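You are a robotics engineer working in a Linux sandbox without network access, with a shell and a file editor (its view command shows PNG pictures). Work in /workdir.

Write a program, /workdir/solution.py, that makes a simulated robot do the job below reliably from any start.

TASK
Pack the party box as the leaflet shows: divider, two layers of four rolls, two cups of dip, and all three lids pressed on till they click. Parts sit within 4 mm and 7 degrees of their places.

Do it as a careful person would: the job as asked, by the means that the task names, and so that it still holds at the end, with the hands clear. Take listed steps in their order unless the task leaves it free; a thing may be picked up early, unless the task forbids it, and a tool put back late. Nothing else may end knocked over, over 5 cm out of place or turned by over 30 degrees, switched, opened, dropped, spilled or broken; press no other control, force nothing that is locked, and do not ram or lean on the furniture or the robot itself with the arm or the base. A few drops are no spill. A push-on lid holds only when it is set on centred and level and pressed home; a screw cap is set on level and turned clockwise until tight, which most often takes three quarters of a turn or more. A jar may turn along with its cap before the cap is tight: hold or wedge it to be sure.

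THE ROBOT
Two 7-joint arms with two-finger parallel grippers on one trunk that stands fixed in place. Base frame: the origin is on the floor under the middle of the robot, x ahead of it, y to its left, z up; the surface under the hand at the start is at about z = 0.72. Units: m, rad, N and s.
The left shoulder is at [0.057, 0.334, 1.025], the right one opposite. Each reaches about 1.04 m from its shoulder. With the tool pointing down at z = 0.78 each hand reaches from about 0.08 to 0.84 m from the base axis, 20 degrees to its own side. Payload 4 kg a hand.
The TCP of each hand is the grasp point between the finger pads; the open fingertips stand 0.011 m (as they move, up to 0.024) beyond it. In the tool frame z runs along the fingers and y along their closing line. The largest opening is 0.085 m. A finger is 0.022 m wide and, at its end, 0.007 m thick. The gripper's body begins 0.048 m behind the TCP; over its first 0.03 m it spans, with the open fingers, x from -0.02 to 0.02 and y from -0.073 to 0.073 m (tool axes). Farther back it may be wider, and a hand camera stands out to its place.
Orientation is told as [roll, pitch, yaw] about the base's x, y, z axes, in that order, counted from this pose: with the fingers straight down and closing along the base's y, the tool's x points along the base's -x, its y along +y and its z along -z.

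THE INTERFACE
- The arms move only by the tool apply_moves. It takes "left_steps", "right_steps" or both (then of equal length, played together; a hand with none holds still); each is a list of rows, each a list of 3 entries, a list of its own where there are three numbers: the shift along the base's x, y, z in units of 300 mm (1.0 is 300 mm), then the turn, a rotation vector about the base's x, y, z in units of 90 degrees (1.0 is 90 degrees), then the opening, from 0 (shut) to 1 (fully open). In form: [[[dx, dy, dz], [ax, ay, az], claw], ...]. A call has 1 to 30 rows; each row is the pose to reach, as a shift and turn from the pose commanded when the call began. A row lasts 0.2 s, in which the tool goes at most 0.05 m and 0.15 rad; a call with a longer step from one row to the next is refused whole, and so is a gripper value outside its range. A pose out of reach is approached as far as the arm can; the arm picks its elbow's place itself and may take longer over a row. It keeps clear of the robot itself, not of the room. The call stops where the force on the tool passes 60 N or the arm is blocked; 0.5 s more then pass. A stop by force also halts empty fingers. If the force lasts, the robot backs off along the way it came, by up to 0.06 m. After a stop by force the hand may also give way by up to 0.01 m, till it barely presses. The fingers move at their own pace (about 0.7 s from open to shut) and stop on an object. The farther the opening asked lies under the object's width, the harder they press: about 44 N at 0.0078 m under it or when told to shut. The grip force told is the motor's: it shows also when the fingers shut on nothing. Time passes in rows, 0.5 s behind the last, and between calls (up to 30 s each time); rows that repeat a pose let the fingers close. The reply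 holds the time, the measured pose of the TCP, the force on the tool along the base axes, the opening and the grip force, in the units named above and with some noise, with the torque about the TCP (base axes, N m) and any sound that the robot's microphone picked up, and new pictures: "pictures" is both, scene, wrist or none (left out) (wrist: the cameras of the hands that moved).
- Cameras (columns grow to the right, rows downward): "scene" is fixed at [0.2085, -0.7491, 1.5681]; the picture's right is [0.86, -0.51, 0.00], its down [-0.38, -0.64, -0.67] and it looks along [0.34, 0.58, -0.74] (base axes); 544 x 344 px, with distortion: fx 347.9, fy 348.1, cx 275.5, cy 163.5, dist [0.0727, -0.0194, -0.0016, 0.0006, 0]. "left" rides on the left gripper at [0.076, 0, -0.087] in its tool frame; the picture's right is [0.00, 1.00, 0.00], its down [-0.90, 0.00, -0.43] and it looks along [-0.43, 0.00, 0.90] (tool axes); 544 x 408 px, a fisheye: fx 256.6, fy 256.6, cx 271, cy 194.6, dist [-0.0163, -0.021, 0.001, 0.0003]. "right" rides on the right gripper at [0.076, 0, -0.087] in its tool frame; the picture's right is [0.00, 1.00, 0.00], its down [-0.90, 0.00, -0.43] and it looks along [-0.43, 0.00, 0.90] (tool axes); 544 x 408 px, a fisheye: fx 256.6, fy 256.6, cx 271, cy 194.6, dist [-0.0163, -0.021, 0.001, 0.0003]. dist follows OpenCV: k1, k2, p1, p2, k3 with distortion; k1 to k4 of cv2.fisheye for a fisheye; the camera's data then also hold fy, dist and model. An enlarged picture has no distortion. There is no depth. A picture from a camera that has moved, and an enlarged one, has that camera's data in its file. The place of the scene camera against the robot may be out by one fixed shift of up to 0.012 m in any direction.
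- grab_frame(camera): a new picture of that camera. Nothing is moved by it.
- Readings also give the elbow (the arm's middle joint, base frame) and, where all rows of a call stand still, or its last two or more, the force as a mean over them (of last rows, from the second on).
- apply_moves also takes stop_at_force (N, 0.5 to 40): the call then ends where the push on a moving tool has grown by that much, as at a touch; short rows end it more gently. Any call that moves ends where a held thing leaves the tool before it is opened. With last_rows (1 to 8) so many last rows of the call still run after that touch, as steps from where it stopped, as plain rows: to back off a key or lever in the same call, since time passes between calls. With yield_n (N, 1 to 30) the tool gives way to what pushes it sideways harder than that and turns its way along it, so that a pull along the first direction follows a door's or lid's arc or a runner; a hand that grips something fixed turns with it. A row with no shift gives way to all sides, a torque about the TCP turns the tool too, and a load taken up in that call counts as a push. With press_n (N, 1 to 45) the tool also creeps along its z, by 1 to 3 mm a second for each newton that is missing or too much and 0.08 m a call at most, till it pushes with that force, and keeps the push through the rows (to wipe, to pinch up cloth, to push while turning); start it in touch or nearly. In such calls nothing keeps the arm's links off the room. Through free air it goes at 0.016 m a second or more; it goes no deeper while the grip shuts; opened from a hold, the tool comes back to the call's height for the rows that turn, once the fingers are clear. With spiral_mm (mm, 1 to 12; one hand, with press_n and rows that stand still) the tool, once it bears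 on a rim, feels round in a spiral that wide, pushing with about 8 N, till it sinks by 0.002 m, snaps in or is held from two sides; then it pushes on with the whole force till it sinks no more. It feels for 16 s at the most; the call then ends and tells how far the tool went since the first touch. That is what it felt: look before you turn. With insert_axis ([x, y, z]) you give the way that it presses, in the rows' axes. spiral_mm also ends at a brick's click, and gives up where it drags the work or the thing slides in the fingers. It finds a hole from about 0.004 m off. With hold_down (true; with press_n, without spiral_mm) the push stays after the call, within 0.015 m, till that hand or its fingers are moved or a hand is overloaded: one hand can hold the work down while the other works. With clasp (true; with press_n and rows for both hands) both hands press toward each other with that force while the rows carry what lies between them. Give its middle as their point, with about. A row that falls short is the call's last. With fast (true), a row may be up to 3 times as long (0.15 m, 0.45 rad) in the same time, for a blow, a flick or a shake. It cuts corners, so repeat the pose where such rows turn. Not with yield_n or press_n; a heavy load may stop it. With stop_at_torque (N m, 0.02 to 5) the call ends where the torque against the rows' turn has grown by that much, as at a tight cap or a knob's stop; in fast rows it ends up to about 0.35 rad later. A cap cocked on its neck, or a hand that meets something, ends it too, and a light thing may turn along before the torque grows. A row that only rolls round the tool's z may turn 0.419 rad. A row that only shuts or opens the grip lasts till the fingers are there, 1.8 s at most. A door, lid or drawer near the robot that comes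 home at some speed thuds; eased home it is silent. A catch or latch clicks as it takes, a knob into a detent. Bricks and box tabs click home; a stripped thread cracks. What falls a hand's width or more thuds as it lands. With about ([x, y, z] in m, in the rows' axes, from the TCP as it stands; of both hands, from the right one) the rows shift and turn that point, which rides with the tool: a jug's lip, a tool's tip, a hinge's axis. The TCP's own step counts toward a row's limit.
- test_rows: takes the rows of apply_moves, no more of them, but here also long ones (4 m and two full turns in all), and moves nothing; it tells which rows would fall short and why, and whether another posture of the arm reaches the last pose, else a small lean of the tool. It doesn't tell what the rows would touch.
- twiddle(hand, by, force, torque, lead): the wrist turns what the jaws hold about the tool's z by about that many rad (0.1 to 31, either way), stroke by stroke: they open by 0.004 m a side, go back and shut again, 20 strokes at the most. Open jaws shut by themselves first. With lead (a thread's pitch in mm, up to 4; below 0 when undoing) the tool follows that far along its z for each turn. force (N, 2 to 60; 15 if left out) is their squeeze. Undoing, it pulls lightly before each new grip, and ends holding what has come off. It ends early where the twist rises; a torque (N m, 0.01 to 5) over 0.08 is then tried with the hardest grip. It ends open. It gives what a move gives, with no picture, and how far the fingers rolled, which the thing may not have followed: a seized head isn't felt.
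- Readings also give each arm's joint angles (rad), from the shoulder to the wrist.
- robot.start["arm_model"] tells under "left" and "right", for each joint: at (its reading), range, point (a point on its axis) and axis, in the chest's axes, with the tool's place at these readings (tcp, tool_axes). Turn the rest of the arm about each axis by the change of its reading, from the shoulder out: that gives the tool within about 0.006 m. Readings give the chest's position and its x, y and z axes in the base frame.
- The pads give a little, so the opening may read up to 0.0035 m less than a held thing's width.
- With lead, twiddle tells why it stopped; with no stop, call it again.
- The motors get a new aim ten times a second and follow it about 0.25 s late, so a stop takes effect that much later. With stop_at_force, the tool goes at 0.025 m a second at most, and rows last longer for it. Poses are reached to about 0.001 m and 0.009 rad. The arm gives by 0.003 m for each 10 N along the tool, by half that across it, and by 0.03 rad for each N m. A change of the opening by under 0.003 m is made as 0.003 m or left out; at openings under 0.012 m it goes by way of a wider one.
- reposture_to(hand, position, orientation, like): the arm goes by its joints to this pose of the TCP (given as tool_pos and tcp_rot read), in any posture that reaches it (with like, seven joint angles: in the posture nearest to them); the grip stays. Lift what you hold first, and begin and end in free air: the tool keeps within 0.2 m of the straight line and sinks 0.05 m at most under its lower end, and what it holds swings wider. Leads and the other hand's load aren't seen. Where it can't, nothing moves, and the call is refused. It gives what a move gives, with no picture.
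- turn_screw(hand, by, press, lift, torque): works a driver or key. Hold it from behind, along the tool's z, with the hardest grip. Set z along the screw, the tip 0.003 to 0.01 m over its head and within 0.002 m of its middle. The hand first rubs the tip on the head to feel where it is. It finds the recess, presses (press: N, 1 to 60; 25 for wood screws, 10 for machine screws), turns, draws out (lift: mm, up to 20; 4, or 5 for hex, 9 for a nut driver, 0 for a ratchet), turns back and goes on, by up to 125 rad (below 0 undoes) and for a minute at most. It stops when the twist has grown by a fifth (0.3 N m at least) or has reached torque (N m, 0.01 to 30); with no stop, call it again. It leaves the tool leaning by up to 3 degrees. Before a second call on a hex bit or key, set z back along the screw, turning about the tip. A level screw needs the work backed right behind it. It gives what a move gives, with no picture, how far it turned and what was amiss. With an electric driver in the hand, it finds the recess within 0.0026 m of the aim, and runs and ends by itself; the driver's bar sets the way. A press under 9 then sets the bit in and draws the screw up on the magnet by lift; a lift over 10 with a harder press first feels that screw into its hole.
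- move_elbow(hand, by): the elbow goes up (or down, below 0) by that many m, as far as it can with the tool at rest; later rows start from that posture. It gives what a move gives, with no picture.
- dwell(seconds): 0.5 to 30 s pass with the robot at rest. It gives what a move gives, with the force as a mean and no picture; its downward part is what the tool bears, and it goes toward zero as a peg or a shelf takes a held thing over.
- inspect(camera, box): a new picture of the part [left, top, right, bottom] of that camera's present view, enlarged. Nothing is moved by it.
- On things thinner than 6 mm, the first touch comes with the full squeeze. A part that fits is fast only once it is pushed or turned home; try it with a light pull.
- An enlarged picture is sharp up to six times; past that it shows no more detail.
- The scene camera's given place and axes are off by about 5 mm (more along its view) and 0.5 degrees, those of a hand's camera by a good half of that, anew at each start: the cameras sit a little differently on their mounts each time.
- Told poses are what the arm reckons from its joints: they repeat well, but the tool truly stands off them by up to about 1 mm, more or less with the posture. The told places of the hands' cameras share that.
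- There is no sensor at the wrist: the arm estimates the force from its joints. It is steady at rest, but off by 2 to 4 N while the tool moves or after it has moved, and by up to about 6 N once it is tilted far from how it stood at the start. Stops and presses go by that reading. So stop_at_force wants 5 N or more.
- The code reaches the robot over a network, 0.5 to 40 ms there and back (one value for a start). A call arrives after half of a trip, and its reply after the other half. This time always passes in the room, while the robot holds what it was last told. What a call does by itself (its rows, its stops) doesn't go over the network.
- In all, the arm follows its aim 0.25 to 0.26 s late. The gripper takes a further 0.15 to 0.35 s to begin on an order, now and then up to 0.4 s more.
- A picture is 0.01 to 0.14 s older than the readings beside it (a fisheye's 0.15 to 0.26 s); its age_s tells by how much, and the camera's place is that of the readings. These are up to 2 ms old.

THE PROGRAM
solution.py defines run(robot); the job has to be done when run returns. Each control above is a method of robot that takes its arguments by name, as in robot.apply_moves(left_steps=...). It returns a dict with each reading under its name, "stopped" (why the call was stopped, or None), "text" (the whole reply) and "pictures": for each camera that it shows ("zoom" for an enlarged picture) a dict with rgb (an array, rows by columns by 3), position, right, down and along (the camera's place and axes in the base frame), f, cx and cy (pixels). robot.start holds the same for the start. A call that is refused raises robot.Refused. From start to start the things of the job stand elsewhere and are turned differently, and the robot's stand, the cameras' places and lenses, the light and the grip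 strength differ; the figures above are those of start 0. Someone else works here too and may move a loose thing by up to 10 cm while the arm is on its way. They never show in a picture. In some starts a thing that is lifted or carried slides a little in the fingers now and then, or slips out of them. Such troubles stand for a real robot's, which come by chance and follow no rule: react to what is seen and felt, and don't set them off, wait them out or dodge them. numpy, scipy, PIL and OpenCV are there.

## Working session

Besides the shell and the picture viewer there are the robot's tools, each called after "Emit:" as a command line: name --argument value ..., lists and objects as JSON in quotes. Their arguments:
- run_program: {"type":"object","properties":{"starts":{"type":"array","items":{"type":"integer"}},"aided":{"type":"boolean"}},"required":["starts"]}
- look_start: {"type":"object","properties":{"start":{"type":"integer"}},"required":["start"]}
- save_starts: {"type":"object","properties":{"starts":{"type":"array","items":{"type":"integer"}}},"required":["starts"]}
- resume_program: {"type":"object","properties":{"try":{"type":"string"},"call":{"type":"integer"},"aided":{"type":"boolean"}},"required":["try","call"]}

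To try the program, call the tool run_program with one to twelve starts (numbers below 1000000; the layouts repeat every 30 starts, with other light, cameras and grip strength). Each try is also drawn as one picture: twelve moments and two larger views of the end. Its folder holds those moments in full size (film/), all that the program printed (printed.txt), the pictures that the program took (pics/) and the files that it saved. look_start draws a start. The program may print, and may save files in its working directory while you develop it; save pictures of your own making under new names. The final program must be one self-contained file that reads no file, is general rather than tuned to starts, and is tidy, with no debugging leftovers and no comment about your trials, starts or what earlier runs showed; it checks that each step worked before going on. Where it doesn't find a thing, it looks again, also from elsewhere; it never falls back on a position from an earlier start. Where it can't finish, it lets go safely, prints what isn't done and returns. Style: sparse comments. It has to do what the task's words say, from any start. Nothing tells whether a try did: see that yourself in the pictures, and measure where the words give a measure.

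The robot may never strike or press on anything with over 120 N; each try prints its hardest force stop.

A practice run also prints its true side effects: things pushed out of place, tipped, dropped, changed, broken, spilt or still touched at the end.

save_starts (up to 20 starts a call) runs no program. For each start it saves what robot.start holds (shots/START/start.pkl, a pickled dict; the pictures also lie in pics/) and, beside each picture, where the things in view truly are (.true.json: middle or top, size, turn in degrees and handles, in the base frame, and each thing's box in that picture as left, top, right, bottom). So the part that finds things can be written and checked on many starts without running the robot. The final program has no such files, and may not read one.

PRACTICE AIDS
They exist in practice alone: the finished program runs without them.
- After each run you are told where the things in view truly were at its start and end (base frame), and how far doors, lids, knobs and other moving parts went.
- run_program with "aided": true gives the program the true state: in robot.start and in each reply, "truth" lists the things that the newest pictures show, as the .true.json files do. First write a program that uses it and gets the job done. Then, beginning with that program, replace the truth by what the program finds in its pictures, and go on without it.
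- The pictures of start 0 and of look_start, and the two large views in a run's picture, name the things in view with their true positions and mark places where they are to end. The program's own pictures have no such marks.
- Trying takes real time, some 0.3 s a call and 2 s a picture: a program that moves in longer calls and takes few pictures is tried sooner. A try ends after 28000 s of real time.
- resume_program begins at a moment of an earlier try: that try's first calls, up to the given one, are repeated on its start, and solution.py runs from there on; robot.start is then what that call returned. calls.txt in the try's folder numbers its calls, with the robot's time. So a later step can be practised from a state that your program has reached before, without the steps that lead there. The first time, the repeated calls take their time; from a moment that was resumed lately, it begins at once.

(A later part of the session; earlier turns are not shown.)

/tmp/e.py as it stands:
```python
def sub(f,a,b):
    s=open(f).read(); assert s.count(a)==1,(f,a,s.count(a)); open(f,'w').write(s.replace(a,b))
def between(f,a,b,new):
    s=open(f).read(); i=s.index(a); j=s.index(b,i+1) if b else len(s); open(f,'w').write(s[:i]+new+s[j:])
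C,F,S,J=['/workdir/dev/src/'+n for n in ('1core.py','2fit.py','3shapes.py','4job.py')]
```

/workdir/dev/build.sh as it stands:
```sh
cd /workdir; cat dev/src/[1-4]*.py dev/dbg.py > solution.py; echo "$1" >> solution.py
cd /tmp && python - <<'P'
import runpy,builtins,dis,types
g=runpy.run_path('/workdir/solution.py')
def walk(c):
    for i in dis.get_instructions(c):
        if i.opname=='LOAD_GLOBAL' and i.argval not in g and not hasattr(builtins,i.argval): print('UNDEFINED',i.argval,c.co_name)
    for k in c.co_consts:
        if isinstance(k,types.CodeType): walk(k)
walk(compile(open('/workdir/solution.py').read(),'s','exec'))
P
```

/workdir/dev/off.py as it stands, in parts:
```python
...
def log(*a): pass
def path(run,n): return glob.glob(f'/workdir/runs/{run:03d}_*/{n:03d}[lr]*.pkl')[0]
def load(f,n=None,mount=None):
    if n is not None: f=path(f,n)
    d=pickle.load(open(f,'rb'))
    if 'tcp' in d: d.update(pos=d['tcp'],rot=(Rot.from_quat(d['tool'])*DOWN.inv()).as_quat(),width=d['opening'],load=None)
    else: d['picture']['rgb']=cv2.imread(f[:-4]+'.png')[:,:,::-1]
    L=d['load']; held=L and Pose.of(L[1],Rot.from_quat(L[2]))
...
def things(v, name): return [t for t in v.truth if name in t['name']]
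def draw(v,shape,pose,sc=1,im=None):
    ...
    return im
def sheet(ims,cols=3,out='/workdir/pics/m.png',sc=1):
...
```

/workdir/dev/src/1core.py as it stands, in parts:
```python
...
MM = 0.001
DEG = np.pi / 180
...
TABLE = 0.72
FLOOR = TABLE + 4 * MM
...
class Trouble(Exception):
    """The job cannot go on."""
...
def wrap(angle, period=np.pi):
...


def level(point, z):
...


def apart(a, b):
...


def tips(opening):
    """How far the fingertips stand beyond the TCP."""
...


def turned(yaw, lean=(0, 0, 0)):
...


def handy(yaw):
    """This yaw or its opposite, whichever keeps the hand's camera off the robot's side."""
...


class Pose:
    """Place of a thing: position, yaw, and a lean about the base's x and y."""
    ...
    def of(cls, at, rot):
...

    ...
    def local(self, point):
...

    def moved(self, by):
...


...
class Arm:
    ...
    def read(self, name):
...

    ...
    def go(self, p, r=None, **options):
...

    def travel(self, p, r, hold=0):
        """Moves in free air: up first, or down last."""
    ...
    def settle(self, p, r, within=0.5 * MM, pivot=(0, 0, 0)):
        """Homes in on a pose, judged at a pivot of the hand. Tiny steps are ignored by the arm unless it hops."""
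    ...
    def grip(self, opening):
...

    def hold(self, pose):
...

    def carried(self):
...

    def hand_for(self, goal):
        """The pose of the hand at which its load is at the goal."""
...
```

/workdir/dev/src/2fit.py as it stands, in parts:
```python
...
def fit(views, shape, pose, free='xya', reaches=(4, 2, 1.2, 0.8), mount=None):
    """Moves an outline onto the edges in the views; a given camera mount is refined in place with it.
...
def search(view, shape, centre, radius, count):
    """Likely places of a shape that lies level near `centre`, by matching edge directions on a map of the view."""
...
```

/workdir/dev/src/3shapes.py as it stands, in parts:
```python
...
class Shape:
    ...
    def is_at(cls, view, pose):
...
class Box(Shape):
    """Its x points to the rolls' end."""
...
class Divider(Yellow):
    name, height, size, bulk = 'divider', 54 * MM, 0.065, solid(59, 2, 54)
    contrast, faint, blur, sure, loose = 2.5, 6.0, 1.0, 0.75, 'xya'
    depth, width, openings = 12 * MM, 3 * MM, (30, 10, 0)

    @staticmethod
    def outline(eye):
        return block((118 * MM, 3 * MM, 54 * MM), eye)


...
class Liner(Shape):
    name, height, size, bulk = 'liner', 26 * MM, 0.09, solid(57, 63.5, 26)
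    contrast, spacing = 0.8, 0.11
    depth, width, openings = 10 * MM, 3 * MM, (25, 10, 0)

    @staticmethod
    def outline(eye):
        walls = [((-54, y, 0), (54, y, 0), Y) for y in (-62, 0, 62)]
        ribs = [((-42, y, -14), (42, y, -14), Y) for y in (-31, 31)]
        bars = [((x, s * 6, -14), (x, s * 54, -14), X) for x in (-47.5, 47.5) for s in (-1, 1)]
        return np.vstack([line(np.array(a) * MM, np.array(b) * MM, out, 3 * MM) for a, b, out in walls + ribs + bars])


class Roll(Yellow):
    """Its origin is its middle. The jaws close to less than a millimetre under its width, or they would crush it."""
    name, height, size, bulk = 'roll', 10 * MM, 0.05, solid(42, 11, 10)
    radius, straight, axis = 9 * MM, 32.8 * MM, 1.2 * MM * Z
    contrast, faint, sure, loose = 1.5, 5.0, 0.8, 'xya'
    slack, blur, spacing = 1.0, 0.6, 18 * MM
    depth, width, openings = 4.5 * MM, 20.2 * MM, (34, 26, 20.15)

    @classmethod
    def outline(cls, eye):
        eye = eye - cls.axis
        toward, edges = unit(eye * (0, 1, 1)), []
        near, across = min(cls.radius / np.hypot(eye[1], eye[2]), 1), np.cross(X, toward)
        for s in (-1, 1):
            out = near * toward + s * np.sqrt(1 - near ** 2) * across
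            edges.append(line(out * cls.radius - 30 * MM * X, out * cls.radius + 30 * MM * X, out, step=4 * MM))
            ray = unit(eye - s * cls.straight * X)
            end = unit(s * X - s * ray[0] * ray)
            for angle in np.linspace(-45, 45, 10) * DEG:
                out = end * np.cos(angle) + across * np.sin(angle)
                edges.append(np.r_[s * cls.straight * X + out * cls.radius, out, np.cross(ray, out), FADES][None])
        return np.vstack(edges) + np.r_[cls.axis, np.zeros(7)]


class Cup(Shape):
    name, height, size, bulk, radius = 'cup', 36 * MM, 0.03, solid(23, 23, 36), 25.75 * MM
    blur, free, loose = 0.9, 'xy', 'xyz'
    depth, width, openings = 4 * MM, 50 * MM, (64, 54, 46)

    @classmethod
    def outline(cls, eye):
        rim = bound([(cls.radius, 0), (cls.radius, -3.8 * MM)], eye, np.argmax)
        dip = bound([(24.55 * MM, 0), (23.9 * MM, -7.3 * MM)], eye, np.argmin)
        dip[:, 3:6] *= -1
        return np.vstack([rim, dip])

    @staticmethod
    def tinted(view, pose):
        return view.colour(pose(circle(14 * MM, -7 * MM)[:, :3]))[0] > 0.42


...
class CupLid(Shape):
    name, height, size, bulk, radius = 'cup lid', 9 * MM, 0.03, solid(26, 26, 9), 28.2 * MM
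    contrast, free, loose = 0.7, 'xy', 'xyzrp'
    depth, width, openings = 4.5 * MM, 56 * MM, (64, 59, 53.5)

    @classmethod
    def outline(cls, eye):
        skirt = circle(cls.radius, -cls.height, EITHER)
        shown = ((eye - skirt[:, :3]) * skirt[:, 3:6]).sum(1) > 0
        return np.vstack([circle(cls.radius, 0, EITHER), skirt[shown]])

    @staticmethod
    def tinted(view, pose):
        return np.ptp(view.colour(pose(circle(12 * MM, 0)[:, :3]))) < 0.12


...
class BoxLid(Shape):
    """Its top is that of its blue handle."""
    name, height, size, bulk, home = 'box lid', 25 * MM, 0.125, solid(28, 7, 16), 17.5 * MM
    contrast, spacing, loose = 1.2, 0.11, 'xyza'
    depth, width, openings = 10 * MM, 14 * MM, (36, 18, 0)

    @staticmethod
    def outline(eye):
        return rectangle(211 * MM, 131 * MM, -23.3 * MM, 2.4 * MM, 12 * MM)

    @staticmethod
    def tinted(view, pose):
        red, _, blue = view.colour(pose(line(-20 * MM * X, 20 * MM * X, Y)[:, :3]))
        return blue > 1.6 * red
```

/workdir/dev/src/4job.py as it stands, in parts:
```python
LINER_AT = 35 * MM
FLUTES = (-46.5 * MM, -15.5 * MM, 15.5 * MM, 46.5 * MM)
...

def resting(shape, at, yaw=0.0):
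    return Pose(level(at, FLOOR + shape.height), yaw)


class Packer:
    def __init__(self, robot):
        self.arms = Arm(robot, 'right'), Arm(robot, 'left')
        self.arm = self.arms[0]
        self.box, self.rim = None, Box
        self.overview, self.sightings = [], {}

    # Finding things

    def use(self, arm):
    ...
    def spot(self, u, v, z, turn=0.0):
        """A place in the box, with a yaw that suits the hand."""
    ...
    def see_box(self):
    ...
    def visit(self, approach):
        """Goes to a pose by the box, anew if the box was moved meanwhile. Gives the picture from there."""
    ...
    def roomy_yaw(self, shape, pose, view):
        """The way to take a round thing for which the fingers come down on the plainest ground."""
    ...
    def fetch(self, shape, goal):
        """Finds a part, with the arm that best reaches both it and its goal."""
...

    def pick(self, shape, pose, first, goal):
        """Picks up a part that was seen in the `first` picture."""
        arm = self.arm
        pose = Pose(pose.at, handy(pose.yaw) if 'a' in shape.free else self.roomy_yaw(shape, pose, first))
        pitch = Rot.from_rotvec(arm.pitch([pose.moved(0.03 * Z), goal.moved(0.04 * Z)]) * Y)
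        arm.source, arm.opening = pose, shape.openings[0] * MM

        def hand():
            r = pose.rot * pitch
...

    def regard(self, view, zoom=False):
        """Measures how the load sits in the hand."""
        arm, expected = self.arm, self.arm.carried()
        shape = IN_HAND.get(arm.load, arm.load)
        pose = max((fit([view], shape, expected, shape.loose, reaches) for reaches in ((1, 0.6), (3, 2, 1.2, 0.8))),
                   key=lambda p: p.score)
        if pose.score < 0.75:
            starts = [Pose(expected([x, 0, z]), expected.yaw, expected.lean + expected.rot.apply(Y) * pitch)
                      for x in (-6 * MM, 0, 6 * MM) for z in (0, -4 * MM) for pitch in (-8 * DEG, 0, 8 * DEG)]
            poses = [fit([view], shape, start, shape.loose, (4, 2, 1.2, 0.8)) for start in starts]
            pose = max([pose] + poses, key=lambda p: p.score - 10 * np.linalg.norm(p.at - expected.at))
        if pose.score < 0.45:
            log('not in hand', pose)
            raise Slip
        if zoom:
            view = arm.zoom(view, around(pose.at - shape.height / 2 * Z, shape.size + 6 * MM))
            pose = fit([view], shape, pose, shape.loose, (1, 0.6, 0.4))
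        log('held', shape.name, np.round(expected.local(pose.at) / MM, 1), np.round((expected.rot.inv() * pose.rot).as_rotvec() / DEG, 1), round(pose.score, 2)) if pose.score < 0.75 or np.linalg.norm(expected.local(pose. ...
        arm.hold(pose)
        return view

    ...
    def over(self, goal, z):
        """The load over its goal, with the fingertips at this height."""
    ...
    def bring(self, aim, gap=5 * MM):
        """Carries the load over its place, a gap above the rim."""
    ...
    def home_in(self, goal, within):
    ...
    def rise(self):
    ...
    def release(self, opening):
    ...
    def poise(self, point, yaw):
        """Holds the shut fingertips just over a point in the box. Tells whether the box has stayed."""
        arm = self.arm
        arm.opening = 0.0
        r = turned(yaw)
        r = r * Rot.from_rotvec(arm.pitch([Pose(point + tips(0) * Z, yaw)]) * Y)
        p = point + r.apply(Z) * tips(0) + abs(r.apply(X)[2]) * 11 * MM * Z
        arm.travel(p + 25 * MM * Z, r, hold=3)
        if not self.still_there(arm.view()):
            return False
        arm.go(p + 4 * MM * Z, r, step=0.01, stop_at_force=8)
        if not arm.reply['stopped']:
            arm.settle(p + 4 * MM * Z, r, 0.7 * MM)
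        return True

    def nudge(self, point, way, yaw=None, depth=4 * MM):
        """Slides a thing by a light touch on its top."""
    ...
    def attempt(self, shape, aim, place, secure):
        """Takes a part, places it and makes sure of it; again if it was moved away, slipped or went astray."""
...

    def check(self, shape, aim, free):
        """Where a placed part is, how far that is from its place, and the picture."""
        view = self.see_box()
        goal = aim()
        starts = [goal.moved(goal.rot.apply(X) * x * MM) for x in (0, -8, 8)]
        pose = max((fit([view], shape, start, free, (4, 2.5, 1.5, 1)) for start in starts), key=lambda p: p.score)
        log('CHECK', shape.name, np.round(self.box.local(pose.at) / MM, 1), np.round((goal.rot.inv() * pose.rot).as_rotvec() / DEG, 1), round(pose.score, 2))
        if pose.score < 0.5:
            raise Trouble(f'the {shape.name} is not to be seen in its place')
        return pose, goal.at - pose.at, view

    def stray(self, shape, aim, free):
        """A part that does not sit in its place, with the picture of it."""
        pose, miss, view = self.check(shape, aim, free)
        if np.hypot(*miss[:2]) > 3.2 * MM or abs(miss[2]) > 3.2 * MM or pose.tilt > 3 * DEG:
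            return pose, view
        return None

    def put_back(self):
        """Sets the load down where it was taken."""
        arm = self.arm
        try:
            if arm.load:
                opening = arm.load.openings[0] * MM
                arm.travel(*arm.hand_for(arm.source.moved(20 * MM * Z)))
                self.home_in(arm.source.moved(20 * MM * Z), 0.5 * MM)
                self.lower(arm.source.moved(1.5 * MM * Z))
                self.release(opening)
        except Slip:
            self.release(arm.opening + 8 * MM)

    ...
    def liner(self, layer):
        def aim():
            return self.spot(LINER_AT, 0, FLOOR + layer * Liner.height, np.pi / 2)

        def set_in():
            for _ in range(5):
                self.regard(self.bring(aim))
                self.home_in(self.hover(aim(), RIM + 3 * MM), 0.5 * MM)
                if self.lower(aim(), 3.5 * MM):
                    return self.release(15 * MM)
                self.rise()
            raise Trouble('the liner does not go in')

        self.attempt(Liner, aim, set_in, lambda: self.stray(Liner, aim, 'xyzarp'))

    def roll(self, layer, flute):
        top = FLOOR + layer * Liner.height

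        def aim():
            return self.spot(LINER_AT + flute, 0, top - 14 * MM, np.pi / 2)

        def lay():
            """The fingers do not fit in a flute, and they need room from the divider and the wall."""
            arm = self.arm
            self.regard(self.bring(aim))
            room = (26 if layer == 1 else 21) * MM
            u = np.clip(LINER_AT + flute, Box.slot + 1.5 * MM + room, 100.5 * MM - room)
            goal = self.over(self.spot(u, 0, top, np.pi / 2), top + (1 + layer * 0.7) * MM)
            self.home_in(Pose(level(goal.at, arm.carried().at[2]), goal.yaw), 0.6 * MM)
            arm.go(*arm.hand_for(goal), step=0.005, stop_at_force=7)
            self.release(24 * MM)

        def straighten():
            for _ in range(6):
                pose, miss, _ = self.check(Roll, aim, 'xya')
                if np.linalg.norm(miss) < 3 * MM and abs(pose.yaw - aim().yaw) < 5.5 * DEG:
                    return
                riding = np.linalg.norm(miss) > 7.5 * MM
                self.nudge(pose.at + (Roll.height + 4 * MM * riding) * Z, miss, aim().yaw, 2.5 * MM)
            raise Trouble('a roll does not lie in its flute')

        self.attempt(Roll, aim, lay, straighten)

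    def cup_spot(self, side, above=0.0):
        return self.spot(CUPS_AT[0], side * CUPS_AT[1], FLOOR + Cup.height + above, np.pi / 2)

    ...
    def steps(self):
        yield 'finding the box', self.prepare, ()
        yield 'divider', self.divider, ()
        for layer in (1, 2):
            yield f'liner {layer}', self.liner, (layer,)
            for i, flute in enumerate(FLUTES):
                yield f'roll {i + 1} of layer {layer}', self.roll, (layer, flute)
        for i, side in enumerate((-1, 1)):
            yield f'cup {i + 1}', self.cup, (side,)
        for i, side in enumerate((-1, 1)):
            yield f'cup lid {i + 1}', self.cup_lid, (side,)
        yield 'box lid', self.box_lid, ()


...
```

View /workdir/pics/m.png

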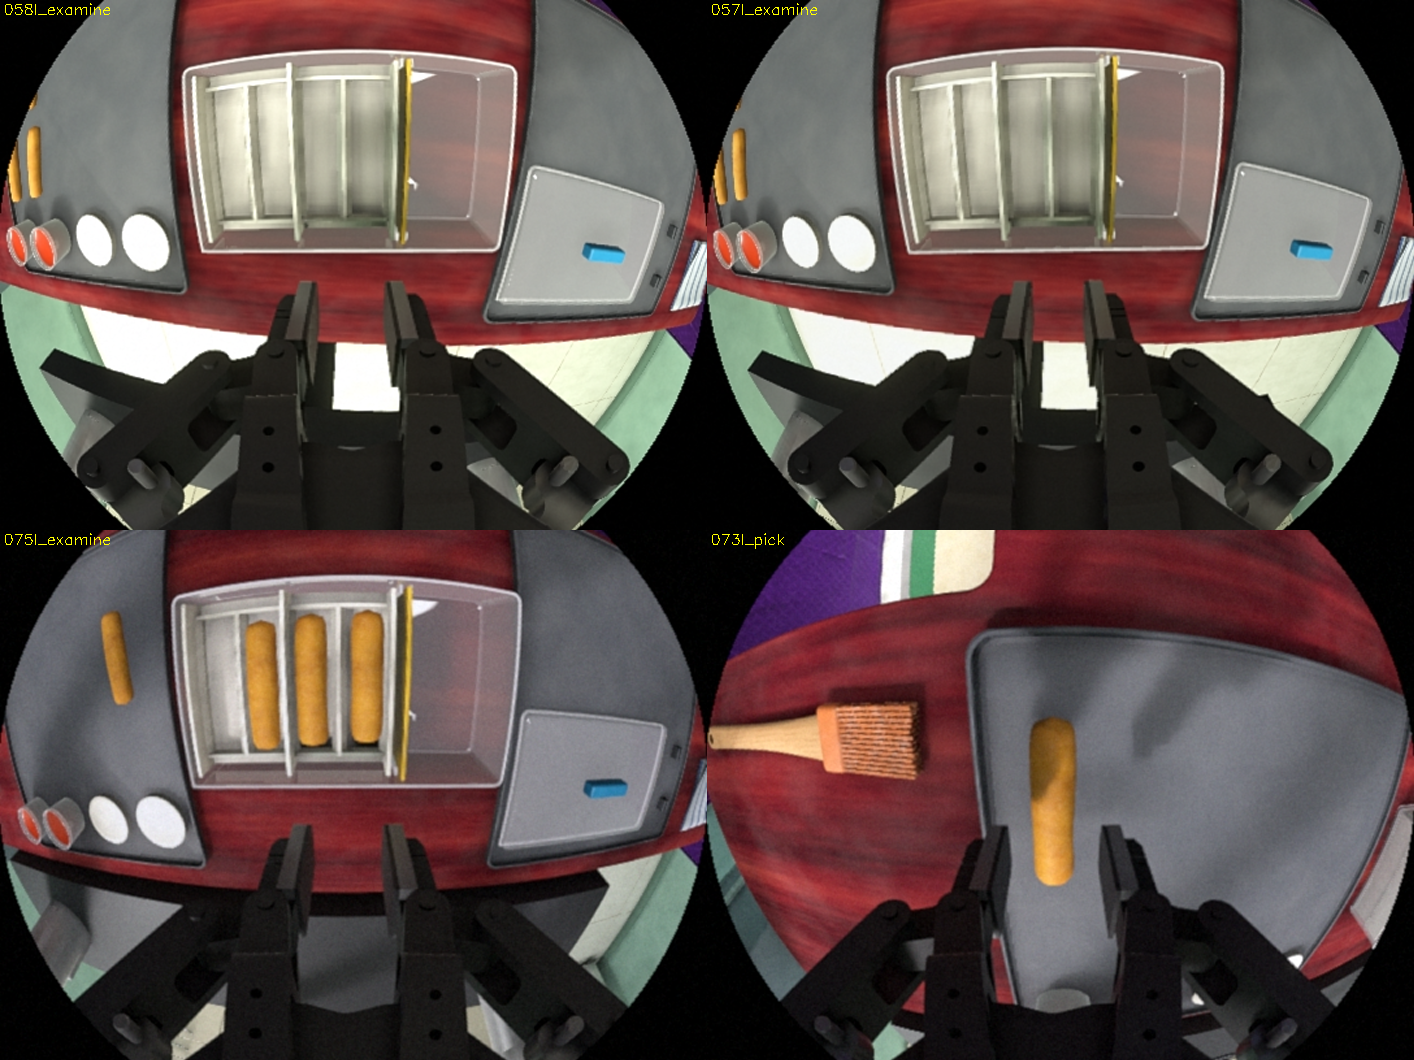

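```bash
cd /workdir; grep -h "near liner" runs/03[679]*/log.txt runs/040*/log.txt | sed 's/.*s\(0\.[0-9]*\|1.00\)\].*/\1/' | sort -n | tr '\n' ' '; echo; grep -H -B2 "SLIP liner" runs/039*/log.txt runs/040*/log.txt runs/037*/log.txt| cut -c6-150; for n in divider cup "cup lid" "box lid" roll; do echo -n "$n: "; grep -h "near $n \[" runs/03[79]*/log.txt runs/040*/log.txt | sed 's/.*s\(0\.[0-9]*\|1.00\)\].*/\1/' | sort -n | head -8 | tr '\n' ' '; echo; done; grep -h -A1 "near cup \[" runs/040*/log.txt | grep grip | cut -d' ' -f3,4 | sort | uniq -c | sort -k2 | awk '{printf "%s/%s ", $2,$3}'; echo;  grep -h -A1 "near cup lid" runs/040*/log.txt | grep grip | cut -d' ' -f3,4 | sort | awk '{printf "%s/%s ", $1,$2}'
```

```text
0.15 0.47 0.47 0.53 0.57 0.60 0.62 0.64 0.64 0.64 0.65 0.65 0.65 0.66 0.67 0.67 0.68 0.68 0.69 0.69 0.69 0.70 0.70 0.70 0.70 0.71 0.71 0.71 0.71 0.71 0.71 0.71 0.72 0.72 0.72 0.72 0.72 0.72 0.72 0.72 0.73 0.73 0.73 0.74 0.74 0.74 0.75 0.75 0.76 0.76 0.77 0.80 0.80 0.80 0.80 0.80 0.81 0.82 0.82 0.82 0.84 0.84 0.85 0.86 0.89 0.89 
039_start2/log.txt-049   top 1.1
039_start2/log.txt-049 near liner [520.2 -340.9 750.0 a179.0 s0.47] [ 2.1  4.  -1.1] pitch 0
039_start2/log.txt:049 SLIP liner [ 0.5179 -0.344   0.8006] False

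039_start5/log.txt-055   top 1.0
039_start5/log.txt-055 near liner [517.5 -444.4 750.0 a180.0 s0.60] [-0.3  0.3 -0.9] pitch 0
039_start5/log.txt:055 SLIP liner [ 0.5175 -0.4456  0.8004] False

040_start5/log.txt-162   top 1.2
040_start5/log.txt-162 near liner [517.6 -444.2 750.0 a180.1 s0.57] [-0.1  0.5  0. ] pitch 0
040_start5/log.txt:162 SLIP liner [ 0.5174 -0.4453  0.7994] False 794.5

040_start6/log.txt-065   top 1.1
040_start6/log.txt-065 near liner [568.5 -594.5 750.0 a185.0 s0.47] [-1.4 -4.7  0. ] pitch 0
040_start6/log.txt:065 SLIP liner [ 0.5692 -0.5895  0.7996] False 322.7

040_start6/log.txt-110   top 1.3
040_start6/log.txt-110 near liner [559.7 -439.6 750.0 a184.0 s0.53] [-0.1  0.1  0. ] pitch 0
040_start6/log.txt:110 SLIP liner [ 0.5597 -0.4402  0.7993] False 522.5

037_start22/log.txt-024   top 0.8
037_start22/log.txt-024 near liner [663.5 -444.0 750.0 a182.9 s0.15] [-4.5  1.2 -0.2] pitch 0
037_start22/log.txt:024 SLIP liner [ 0.6671 -0.4453  0.7992] False
divider: 0.65 1.00 1.00 1.00 1.00 1.00 1.00 1.00 
cup: 0.89 0.90 0.90 0.91 0.91 0.91 0.91 0.91 
cup lid: 0.80 0.84 0.85 0.86 0.86 0.86 0.86 0.86 
box lid: 0.63 0.65 0.70 0.72 0.80 0.82 0.82 0.83 
roll: 1.00 1.00 1.00 1.00 1.00 1.00 1.00 1.00 
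0.0476/16.8 0.048/11.5 0.048/11.8 0.048/12.4 0.0483/11.1 0.0483/11.3 0.0483/11.4 0.0484/10.4 0.0484/10.5 0.0484/12.2 0.0484/12.6 0.0484/13.2 0.0486/11.9 0.0489/10.4 0.0489/10.8 0.0489/11.6 0.049/12.1 0.049/8.3 0.049/9.5 0.0492/11.0 0.0492/11.6 0.0492/11.9 0.0492/12.0 0.0492/9.8 0.0493/11.2 0.0493/11.7 0.0493/11.9 0.0493/12.4 0.0493/12.5 0.0493/8.8 0.0493/9.0 0.0493/9.3 0.0493/9.4 0.0493/9.6 0.0493/9.9 
0.0552/16.0 0.0555/16.8 0.0556/16.8 0.0556/21.0 0.0558/16.4 0.0558/16.7 0.0558/16.7 0.0558/18.4 0.056/16.2 0.056/16.8 0.0561/17.3 0.0561/17.6 0.0561/18.0 0.0563/15.7 0.0563/16.4 0.0563/16.5 0.0563/16.6 0.0563/16.8 0.0563/16.8 0.0563/16.8 0.0563/17.1 0.0563/17.3 0.0564/16.3 0.0564/16.3 0.0564/16.4 0.0564/16.5 0.0564/16.5 0.0564/16.7 0.0564/16.8 0.0564/16.8 0.0564/17.3 0.0564/17.5 0.0564/17.6 0.0564/17.6 0.0564/17.8 0.0564/17.9 
```

```bash
cd /workdir; cat > /tmp/t.py <<'E'
exec(open('/workdir/dev/off.py').read())
ims=[]
for d,n in (('039_start2',49),('040_start6',65),('037_start22',24),('040_start6',110)):
    f=load(glob.glob(f'/workdir/runs/{d}/{n-1:03d}*.pkl')[0]); v=load(glob.glob(f'/workdir/runs/{d}/{n:03d}*.pkl')[0])
    t=min(things(v,'liner'),key=lambda t:apart(t['centre'],v.hand.at)); tp=Pose(level(t['centre'],0.75),handy(t['yaw']*DEG+np.pi/2))
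    p=fit([f],Liner,tp,'xya',(6,3,1.5,1))
    print(d,n,f.name,'true',tp,'hand',v.hand,'\n first',p,' near',fit([v],Liner,p,'xya',(3,1.5,1)),fit([v],Liner,p,'xya',(1.5,1)), 'both',fit([f,v],Liner,p,'xyaz',(4,2,1.2)))
    ims.append(draw(v,Liner,p,1.3))
sheet(ims,2)
E
python /tmp/t.py
```

```text
039_start2 49 048r_examine true [498.00 -403.00 750.00 a179.00 s0.00] hand [517.90 -344.00 800.60 a-179.98 l0.3,-0.1 s0.00] 
 first [495.94 -407.06 750.00 a179.94 s0.40]  near [498.03 -402.85 750.00 a178.82 s0.73] [497.90 -408.72 750.00 a178.73 s0.24] both [496.44 -407.18 745.16 a178.75 s0.27]
040_start6 65 064r_examine true [539.00 -598.00 750.00 a185.00 s0.00] hand [569.20 -589.50 799.60 a-175.44 l-0.2,-0.1 s0.00] 
 first [538.13 -592.40 750.00 a184.71 s0.53]  near [539.52 -597.03 750.00 a185.12 s0.88] [539.02 -591.45 750.00 a185.11 s0.41] both [539.61 -592.24 751.08 a184.75 s0.48]
037_start22 24 023r_examine true [639.00 -454.00 750.00 a181.00 s0.00] hand [667.10 -445.30 799.20 a179.91 l-0.0,-0.2 s0.00] 
 first [641.42 -452.07 750.00 a181.75 s0.04]  near [638.53 -454.46 750.00 a180.60 s0.74] [638.59 -454.49 750.00 a180.65 s0.78] both [639.05 -454.49 751.11 a180.50 s0.37]
040_start6 110 109r_examine true [560.00 -440.00 750.00 a184.00 s0.00] hand [559.70 -440.20 799.30 a-175.90 l-0.0,0.2 s0.00] 
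 first [559.83 -439.68 750.00 a183.99 s0.95]  near [559.72 -439.59 750.00 a184.00 s0.53] [559.72 -439.59 750.00 a184.00 s0.53] both [560.01 -439.67 751.29 a183.97 s0.95]
```

View /workdir/pics/m.png

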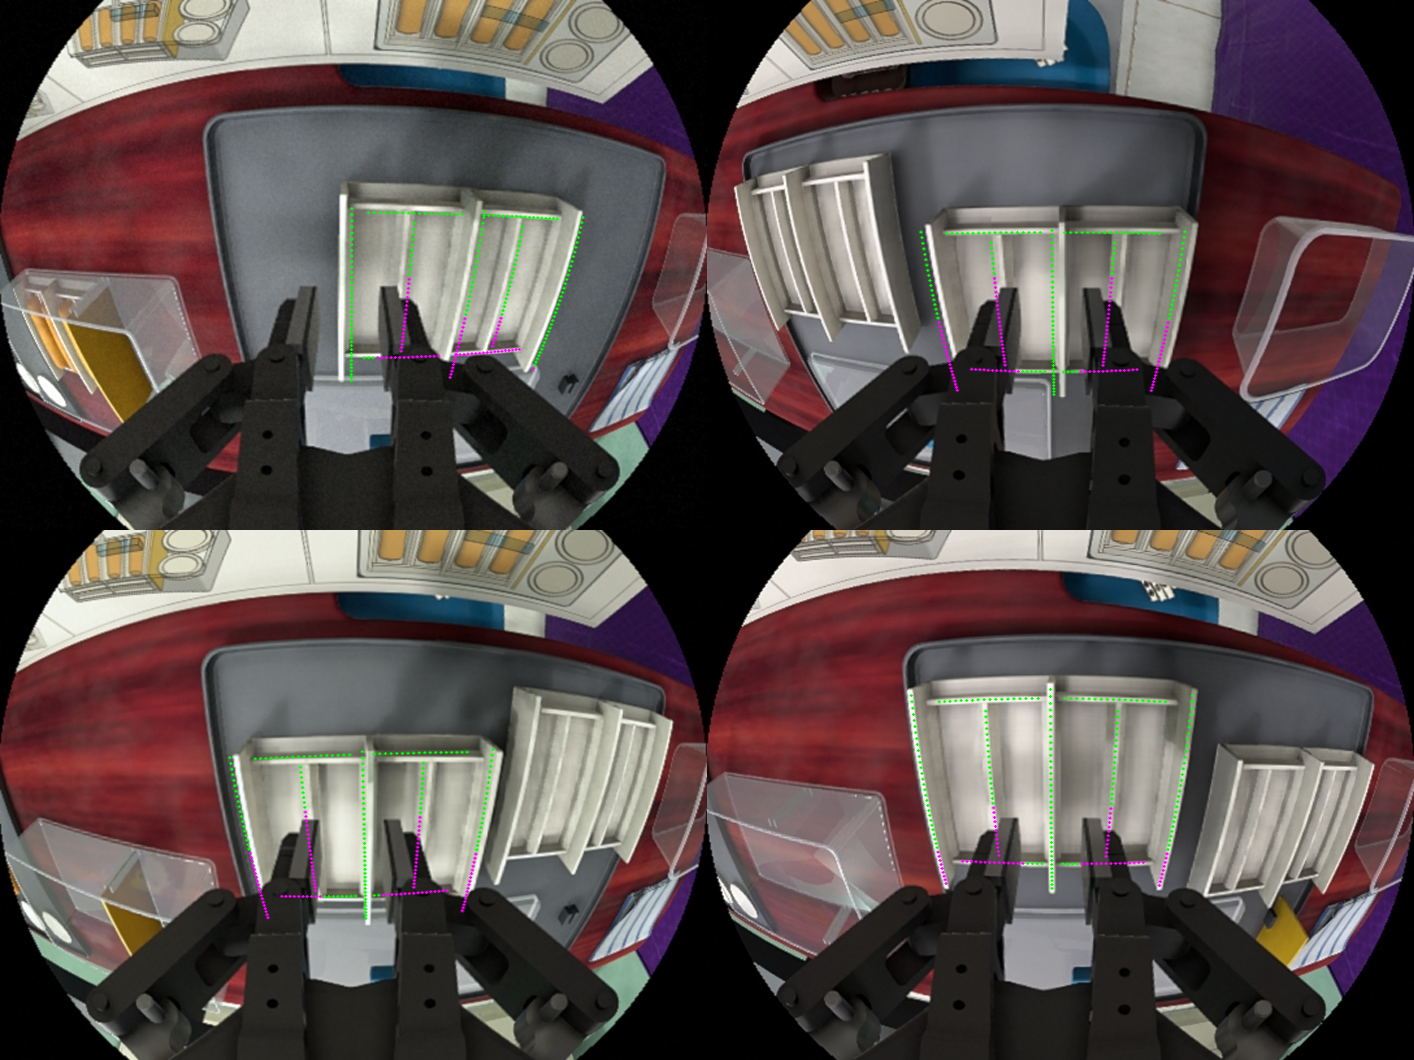

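```bash
cd /workdir; cat > /tmp/t.py <<'E'
exec(open('/workdir/dev/off.py').read())
import re
res=[]
for lf in sorted(glob.glob('/workdir/runs/039*/log.txt')+glob.glob('/workdir/runs/037*/log.txt')+glob.glob('/workdir/runs/040_start[56]/log.txt')):
    for l in open(lf):
        m=re.match(r'(\d+) near liner \[(\S+) (\S+) (\S+) a(\S+) s(\S+)\]',l)
        if not m or float(m[6])<0.5: continue
        d=os.path.dirname(lf); n=int(m[1]); v=load(glob.glob(f'{d}/{n:03d}*.pkl')[0]); f=load(glob.glob(f'{d}/{n-1:03d}*.pkl')[0])
        p=Pose(np.array([float(m[i]) for i in (2,3,4)])*MM,float(m[5])*DEG)
        res.append([fit([w],Liner,p.moved(z*MM*Z),'xya',(3,1.5,1)).score for w in (v,f) for z in (0,0.6,1.0,1.4)])
res=np.array(res); print(len(res), res.min(0).round(2), res.mean(0).round(2))
E
python /tmp/t.py
```

```text
40 [0.53 0.82 0.85 0.84 0.7  0.73 0.75 0.74] [0.71 0.92 0.95 0.94 0.92 0.93 0.93 0.93]
```

```bash
cd /workdir; rm -rf dev/old/src_ctx7a; cp -r dev/src dev/old/src_ctx7a; cat > /tmp/p.py <<'E'
exec(open('/tmp/e.py').read())
sub(S,"depth, width, openings = 12 * MM, 3 * MM, (30, 10, 0)","depth, width, openings = 20 * MM, 3 * MM, (30, 10, 0)")
sub(S,"depth, width, openings = 10 * MM, 3 * MM, (25, 10, 0)","depth, width, openings = 19 * MM, 3 * MM, (25, 10, 0)")
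sub(S,"""walls = [((-54, y, 0), (54, y, 0), Y) for y in (-62, 0, 62)]
        ribs = [((-42, y, -14), (42, y, -14), Y) for y in (-31, 31)]
        bars = [((x, s * 6, -14), (x, s * 54, -14), X)""","""walls = [((-54, y, 1), (54, y, 1), Y) for y in (-62, 0, 62)]
        ribs = [((-42, y, -13), (42, y, -13), Y) for y in (-31, 31)]
        bars = [((x, s * 6, -13), (x, s * 54, -13), X)""")
sub(S,"depth, width, openings = 4.5 * MM, 20.2 * MM, (34, 26, 20.15)","depth, width, openings = 8.8 * MM, 20 * MM, (34, 26, 20.2)")
sub(S,"depth, width, openings = 4 * MM, 50 * MM, (64, 54, 46)","depth, width, openings = 12 * MM, 49.5 * MM, (64, 54, 46)")
sub(S,"depth, width, openings = 4.5 * MM, 56 * MM, (64, 59, 53.5)","depth, width, openings = 7.8 * MM, 56 * MM, (64, 59, 53.5)")
sub(S,"depth, width, openings = 10 * MM, 14 * MM, (36, 18, 0)","depth, width, openings = 14 * MM, 14 * MM, (36, 18, 0)")
between(J,"    def pick(self","    def regard(self",'''    def close_on(self, shape):
        """Tells whether the jaws have closed on the part."""
        arm = self.arm
        for opening in shape.openings[1:]:
            arm.grip(opening * MM)
        if shape is Roll:
            # The jaws end a little wider with each grip, then much narrower: only that grip holds a roll.
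            before = 0
            for _ in range(10):
                arm.grip(24 * MM)
                arm.grip(19.9 * MM)
                if arm.width < max(before - 0.25 * MM, 19.65 * MM):
                    break
                before = arm.width
        log('grip', arm.width, arm.squeeze)
        return abs(arm.width - shape.width) < max(2 * MM, 0.07 * shape.width) and (shape is Roll or arm.squeeze > 4)

    def pick(self, shape, pose, first, goal):
        """Picks up a part that was seen in the `first` picture."""
        arm = self.arm
        pose = Pose(pose.at, handy(pose.yaw) if 'a' in shape.free else self.roomy_yaw(shape, pose, first))
        pitch = Rot.from_rotvec(arm.pitch([pose.moved(0.03 * Z), goal.moved(0.04 * Z)]) * Y)
        arm.source, arm.opening = pose, shape.openings[0] * MM
        above = (shape.depth + 25 * MM) * Z

        p, r = fingertips(pose.at - shape.depth * Z, pose.rot * pitch, shape.width)
        arm.travel(p + above, r, hold=3)
        view = arm.view()
        top = fit([first, view], shape, pose, shape.free + 'z', (4, 2, 1.2)).at[2]
        log('  top', round((top - FLOOR - shape.height) / MM, 1))
        top = min((FLOOR + shape.height, TABLE + shape.height, top), key=lambda z: abs(z - top) + 3 * MM * (z == top))
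        near = fit([view], shape, Pose(level(pose.at, top), pose.yaw), shape.free, (3, 1.5, 1))
        log('near', shape.name, near, np.round((near.at - pose.at) / MM, 1), 'pitch', round(pitch.as_rotvec()[1] / DEG))
        if not shape.is_at(view, near) or apart(near.at, pose.at) > 4 * MM:
            raise Slip

        arm.source = pose = near
        p, r = fingertips(pose.at - shape.depth * Z, pose.rot * pitch, shape.width)
        arm.go(p + above - 5 * MM * Z, r)
        if arm.go(p, r, step=0.005, stop_at_force=7):
            log('  pick stopped', round((arm.pos[2] - p[2]) / MM, 1))
            if arm.pos[2] > p[2] + shape.depth / 2:
                raise Slip
            p[2] = max(p[2], arm.pos[2] + 1.5 * MM)
        arm.settle(p, r, 0.8 * MM)
        if not self.close_on(shape):
            raise Slip
        arm.load = shape
        arm.hold(pose if shape.width > 15 * MM else Pose.of(pose.at, arm.rot * pitch.inv()))
        self.rise()

''')
sub(J,'''def resting(shape''','''def fingertips(point, r, opening):
    """The pose of a hand, turned by r, whose fingertips are over this point and reach down to it."""
    return point + r.apply(Z) * tips(opening) + abs(r.apply(X)[2]) * 11 * MM * Z, r


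def resting(shape''')
sub(J,'''        r = turned(yaw)
        r = r * Rot.from_rotvec(arm.pitch([Pose(point + tips(0) * Z, yaw)]) * Y)
        p = point + r.apply(Z) * tips(0) + abs(r.apply(X)[2]) * 11 * MM * Z
''','''        p, r = fingertips(point, turned(yaw) * Rot.from_rotvec(arm.pitch([Pose(point + tips(0) * Z, yaw)]) * Y), 0)
''')
sub(J,'''        arm = self.arm
        self.regard(self.see_box())
        return self.visit(approach)
''','''        arm = self.arm
        if arm.load is not Roll:
            self.regard(self.see_box())
        return self.visit(approach)
''')
between(J,"    def check(self","    def put_back(self",'''    def stray(self, shape, aim, free):
        """A part that does not sit in its place, with the picture of it."""
        view, goal = self.see_box(), aim()
        pose = fit([view], shape, goal, free, (4, 2.5, 1.5, 1))
        log('CHECK', shape.name, np.round(self.box.local(pose.at) / MM, 1), np.round((goal.rot.inv() * pose.rot).as_rotvec() / DEG, 1), round(pose.score, 2))
        if pose.score < 0.5:
            raise Trouble(f'the {shape.name} is not to be seen in its place')
        if apart(pose.at, goal.at) > 3.2 * MM or abs(pose.at[2] - goal.at[2]) > 3.2 * MM or pose.tilt > 3 * DEG:
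            return pose, view
        return None

''')
sub(J,'''        self.attempt(Liner, aim, set_in, lambda: self.stray(Liner, aim, 'xyzarp'))
''','''        self.attempt(Liner, aim, set_in, lambda: self.stray(Liner, aim, 'xyzarp'))
        self.empty = list(FLUTES)
''')
sub(J,"        self.overview, self.sightings = [], {}\n\n    # Finding","        self.overview, self.sightings = [], {}\n        self.empty = list(FLUTES)\n\n    # Finding")
between(J,"    def roll(self","    def cup_spot(self",'''    def roll(self, layer):
        top = FLOOR + layer * Liner.height

        def flute(u):
            return self.spot(LINER_AT + u, 0, top - 14 * MM, np.pi / 2)

        def aim():
            return flute(self.empty[0])

        def lay():
            """The fingers do not fit in a flute, and they need room from the divider and the wall."""
            arm = self.arm
            self.regard(self.bring(aim))
            room = (26 if layer == 1 else 21) * MM
            u = np.clip(LINER_AT + self.empty[0], Box.slot + 1.5 * MM + room, 100.5 * MM - room)
            goal = self.over(self.spot(u, 0, top, np.pi / 2), top + (1 + layer * 0.7) * MM)
            self.home_in(Pose(level(goal.at, arm.carried().at[2]), goal.yaw), 0.8 * MM)
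            arm.go(*arm.hand_for(goal), step=0.005, stop_at_force=7)
            self.release(24 * MM)

        def newest(view):
            """The roll in the box that is not one of those laid before."""
            def is_new(roll):
                laid = [flute(u) for u in FLUTES if u not in self.empty]
                old = any(apart(roll.at, p.at) < 10 * MM and abs(wrap(roll.yaw - p.yaw)) < 12 * DEG for p in laid)
                return Roll.is_at(view, roll) and not old

            starts = [aim().moved(aim().rot.apply(X) * x * MM) for x in (0, -8, 8)]
            rolls = list(filter(is_new, (fit([view], Roll, start, 'xya', (4, 2.5, 1.5, 1)) for start in starts)))
            if not rolls:
                guesses = [p for z in (-10 * MM, 10 * MM) for p in search(view, Roll, level(flute(0).at, top + z), 0.08, 10)]
                rolls = list(filter(is_new, (fit([view], Roll, guess, 'xyza', (5, 3, 1.5, 1)) for guess in guesses)))
            return max(rolls, key=lambda roll: roll.score, default=None)

        def straighten():
            for _ in range(6):
                view = self.see_box()
                roll = newest(view)
                if roll is None:
                    return self.fetch(Roll, aim())
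                log('CHECK', 'roll', np.round(self.box.local(roll.at) / MM, 1), round(wrap(roll.yaw - aim().yaw) / DEG, 1), round(roll.score, 2))
                self.empty.sort(key=lambda u: apart(flute(u).at, roll.at))
                goal = aim()
                askew = wrap(roll.yaw - goal.yaw)
                if abs(askew) > 20 * DEG or abs(goal.local(roll.at)[1]) > 17 * MM or roll.at[2] > top:
                    return roll, view
                if roll.at[2] != goal.at[2]:
                    roll = fit([view], Roll, Pose(level(roll.at, goal.at[2]), roll.yaw), 'xya', (3, 1.5, 1))
                if apart(roll.at, goal.at) < 3 * MM and abs(askew) < 5.5 * DEG:
                    self.empty = sorted(self.empty[1:])
                    return None
                roll = Pose(roll.at, goal.yaw + askew)
                points = np.outer((-25 * MM, 25 * MM) if abs(askew) >= 5.5 * DEG else (0,), X)
                point = max(points, key=lambda point: apart(roll(point), goal(point)))
                miss = goal(point) - roll(point)
                riding = abs(goal.rot.inv().apply(miss)[1]) > 7 * MM
                self.nudge(roll(point) + (Roll.height + 4 * MM * riding) * Z, miss, goal.yaw, 2.5 * MM)
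            raise Trouble('a roll does not lie in its flute')

        self.attempt(Roll, aim, lay, straighten)

''')
sub(J,'''            for i, flute in enumerate(FLUTES):
                yield f'roll {i + 1} of layer {layer}', self.roll, (layer, flute)''','''            for i in range(len(FLUTES)):
                yield f'roll {i + 1} of layer {layer}', self.roll, (layer,)''')
E
python /tmp/p.py; bash dev/build.sh ""; grep -h -A3 "nudge" runs/039*/log.txt | grep -B1 -A0 -E "nudge" | head -20;  grep -h -B1 "nudge" runs/03[79]*/log.txt | cut -c1-120| head -30
```

```text
060   nudge [ 3.1 -0.3] touch -1.3 False [-2.2  0.7  3.8]
061 CHECK roll [-14.5   0.  -20. ] [0.  0.  0.4] 1.0 true (-15 -0 -20 a0 t26) (-14 1 -46 a0 t72)
062   nudge [ 3. -0.] touch -1.5 False [-2.2 -0.5  2.9]
063 CHECK roll [-14.6   0.5 -20. ] [0.  0.  0.2] 1.0 true (-15 -0 -20 a0 t28) (-14 1 -46 a0 t72)
064   nudge [ 3.1 -0.5] touch -2.0 False [ 0.1 -0.5  3.4]
--
--
083   nudge [0.3 1.9] touch -1.3 False [0.1 0.7 6.7]
--
--
103   nudge [-0.  -2.5] touch -0.8 True [1.1 0.8 1.5]
--
--
119   nudge [-0.   2.4] touch -0.7 True [1.5 1.5 0. ]
--
122 STOP stopped in row 14 (right hand): the force on the tool changed by as much as was asked; the commanded pose now 
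122   nudge [-2.6  0.1] touch -0.4 True [1.3 0.6 1.4]
--
--
035   nudge [ 2.9 -2.1] touch -2.0 False [ 1.1 -0.9  3.6]
050   box [-1.05 -0.05] -0.03 0.73
050   nudge [ 4.  -0.2] touch -1.9 False [-0.5 -0.1  1.4]
--
066 CHECK roll [-13.3   3.1 -20. ] [ 0.   0.  -0.4] 1.0 true (-14 3 -20 a-1 t9) (-13 -1 -46 a-1 t36)
067   nudge [ 1.7 -3.1] touch -1.5 False [-1.3  1.   1. ]
--
036   box [-0.42  0.1 ] 0.08 0.68
036   nudge [ 2.6 -2.1] touch -2.0 False [-1.2 -1.4  4.3]
--
079 CHECK roll [ 84.7   0.4 -20. ] [ 0.   0.  -0.4] 1.0 true (84 0 -20 a0 t36) (81 1 -46 a0 t36)
080   nudge [-3.2 -0.4] touch -1.7 False [-0.6  0.9  1.6]
--
059 CHECK roll [-14.6   0.3 -20. ] [0.  0.  0.4] 1.0 true (-15 -1 -20 a0 t25) (-14 -0 -46 a0 t72)
060   nudge [ 3.1 -0.3] touch -1.3 False [-2.2  0.7  3.8]
061 CHECK roll [-14.5   0.  -20. ] [0.  0.  0.4] 1.0 true (-15 -0 -20 a0 t26) (-14 1 -46 a0 t72)
062   nudge [ 3. -0.] touch -1.5 False [-2.2 -0.5  2.9]
063 CHECK roll [-14.6   0.5 -20. ] [0.  0.  0.2] 1.0 true (-15 -0 -20 a0 t28) (-14 1 -46 a0 t72)
064   nudge [ 3.1 -0.5] touch -2.0 False [ 0.1 -0.5  3.4]
--
083   box [ 0.86 -0.62] -0.09 1.0
083   nudge [0.3 1.9] touch -1.3 False [0.1 0.7 6.7]
--
103 STOP stopped in row 14 (right hand): the force on the tool changed by as much as was asked; the commanded pose now 
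103   nudge [-0.  -2.5] touch -0.8 True [1.1 0.8 1.5]
--
119 STOP stopped in row 14 (right hand): the force on the tool changed by as much as was asked; the commanded pose now 
119   nudge [-0.   2.4] touch -0.7 True [1.5 1.5 0. ]
--
122 STOP stopped in row 14 (right hand): the force on the tool changed by as much as was asked; the commanded pose now 
122   nudge [-2.6  0.1] touch -0.4 True [1.3 0.6 1.4]
```

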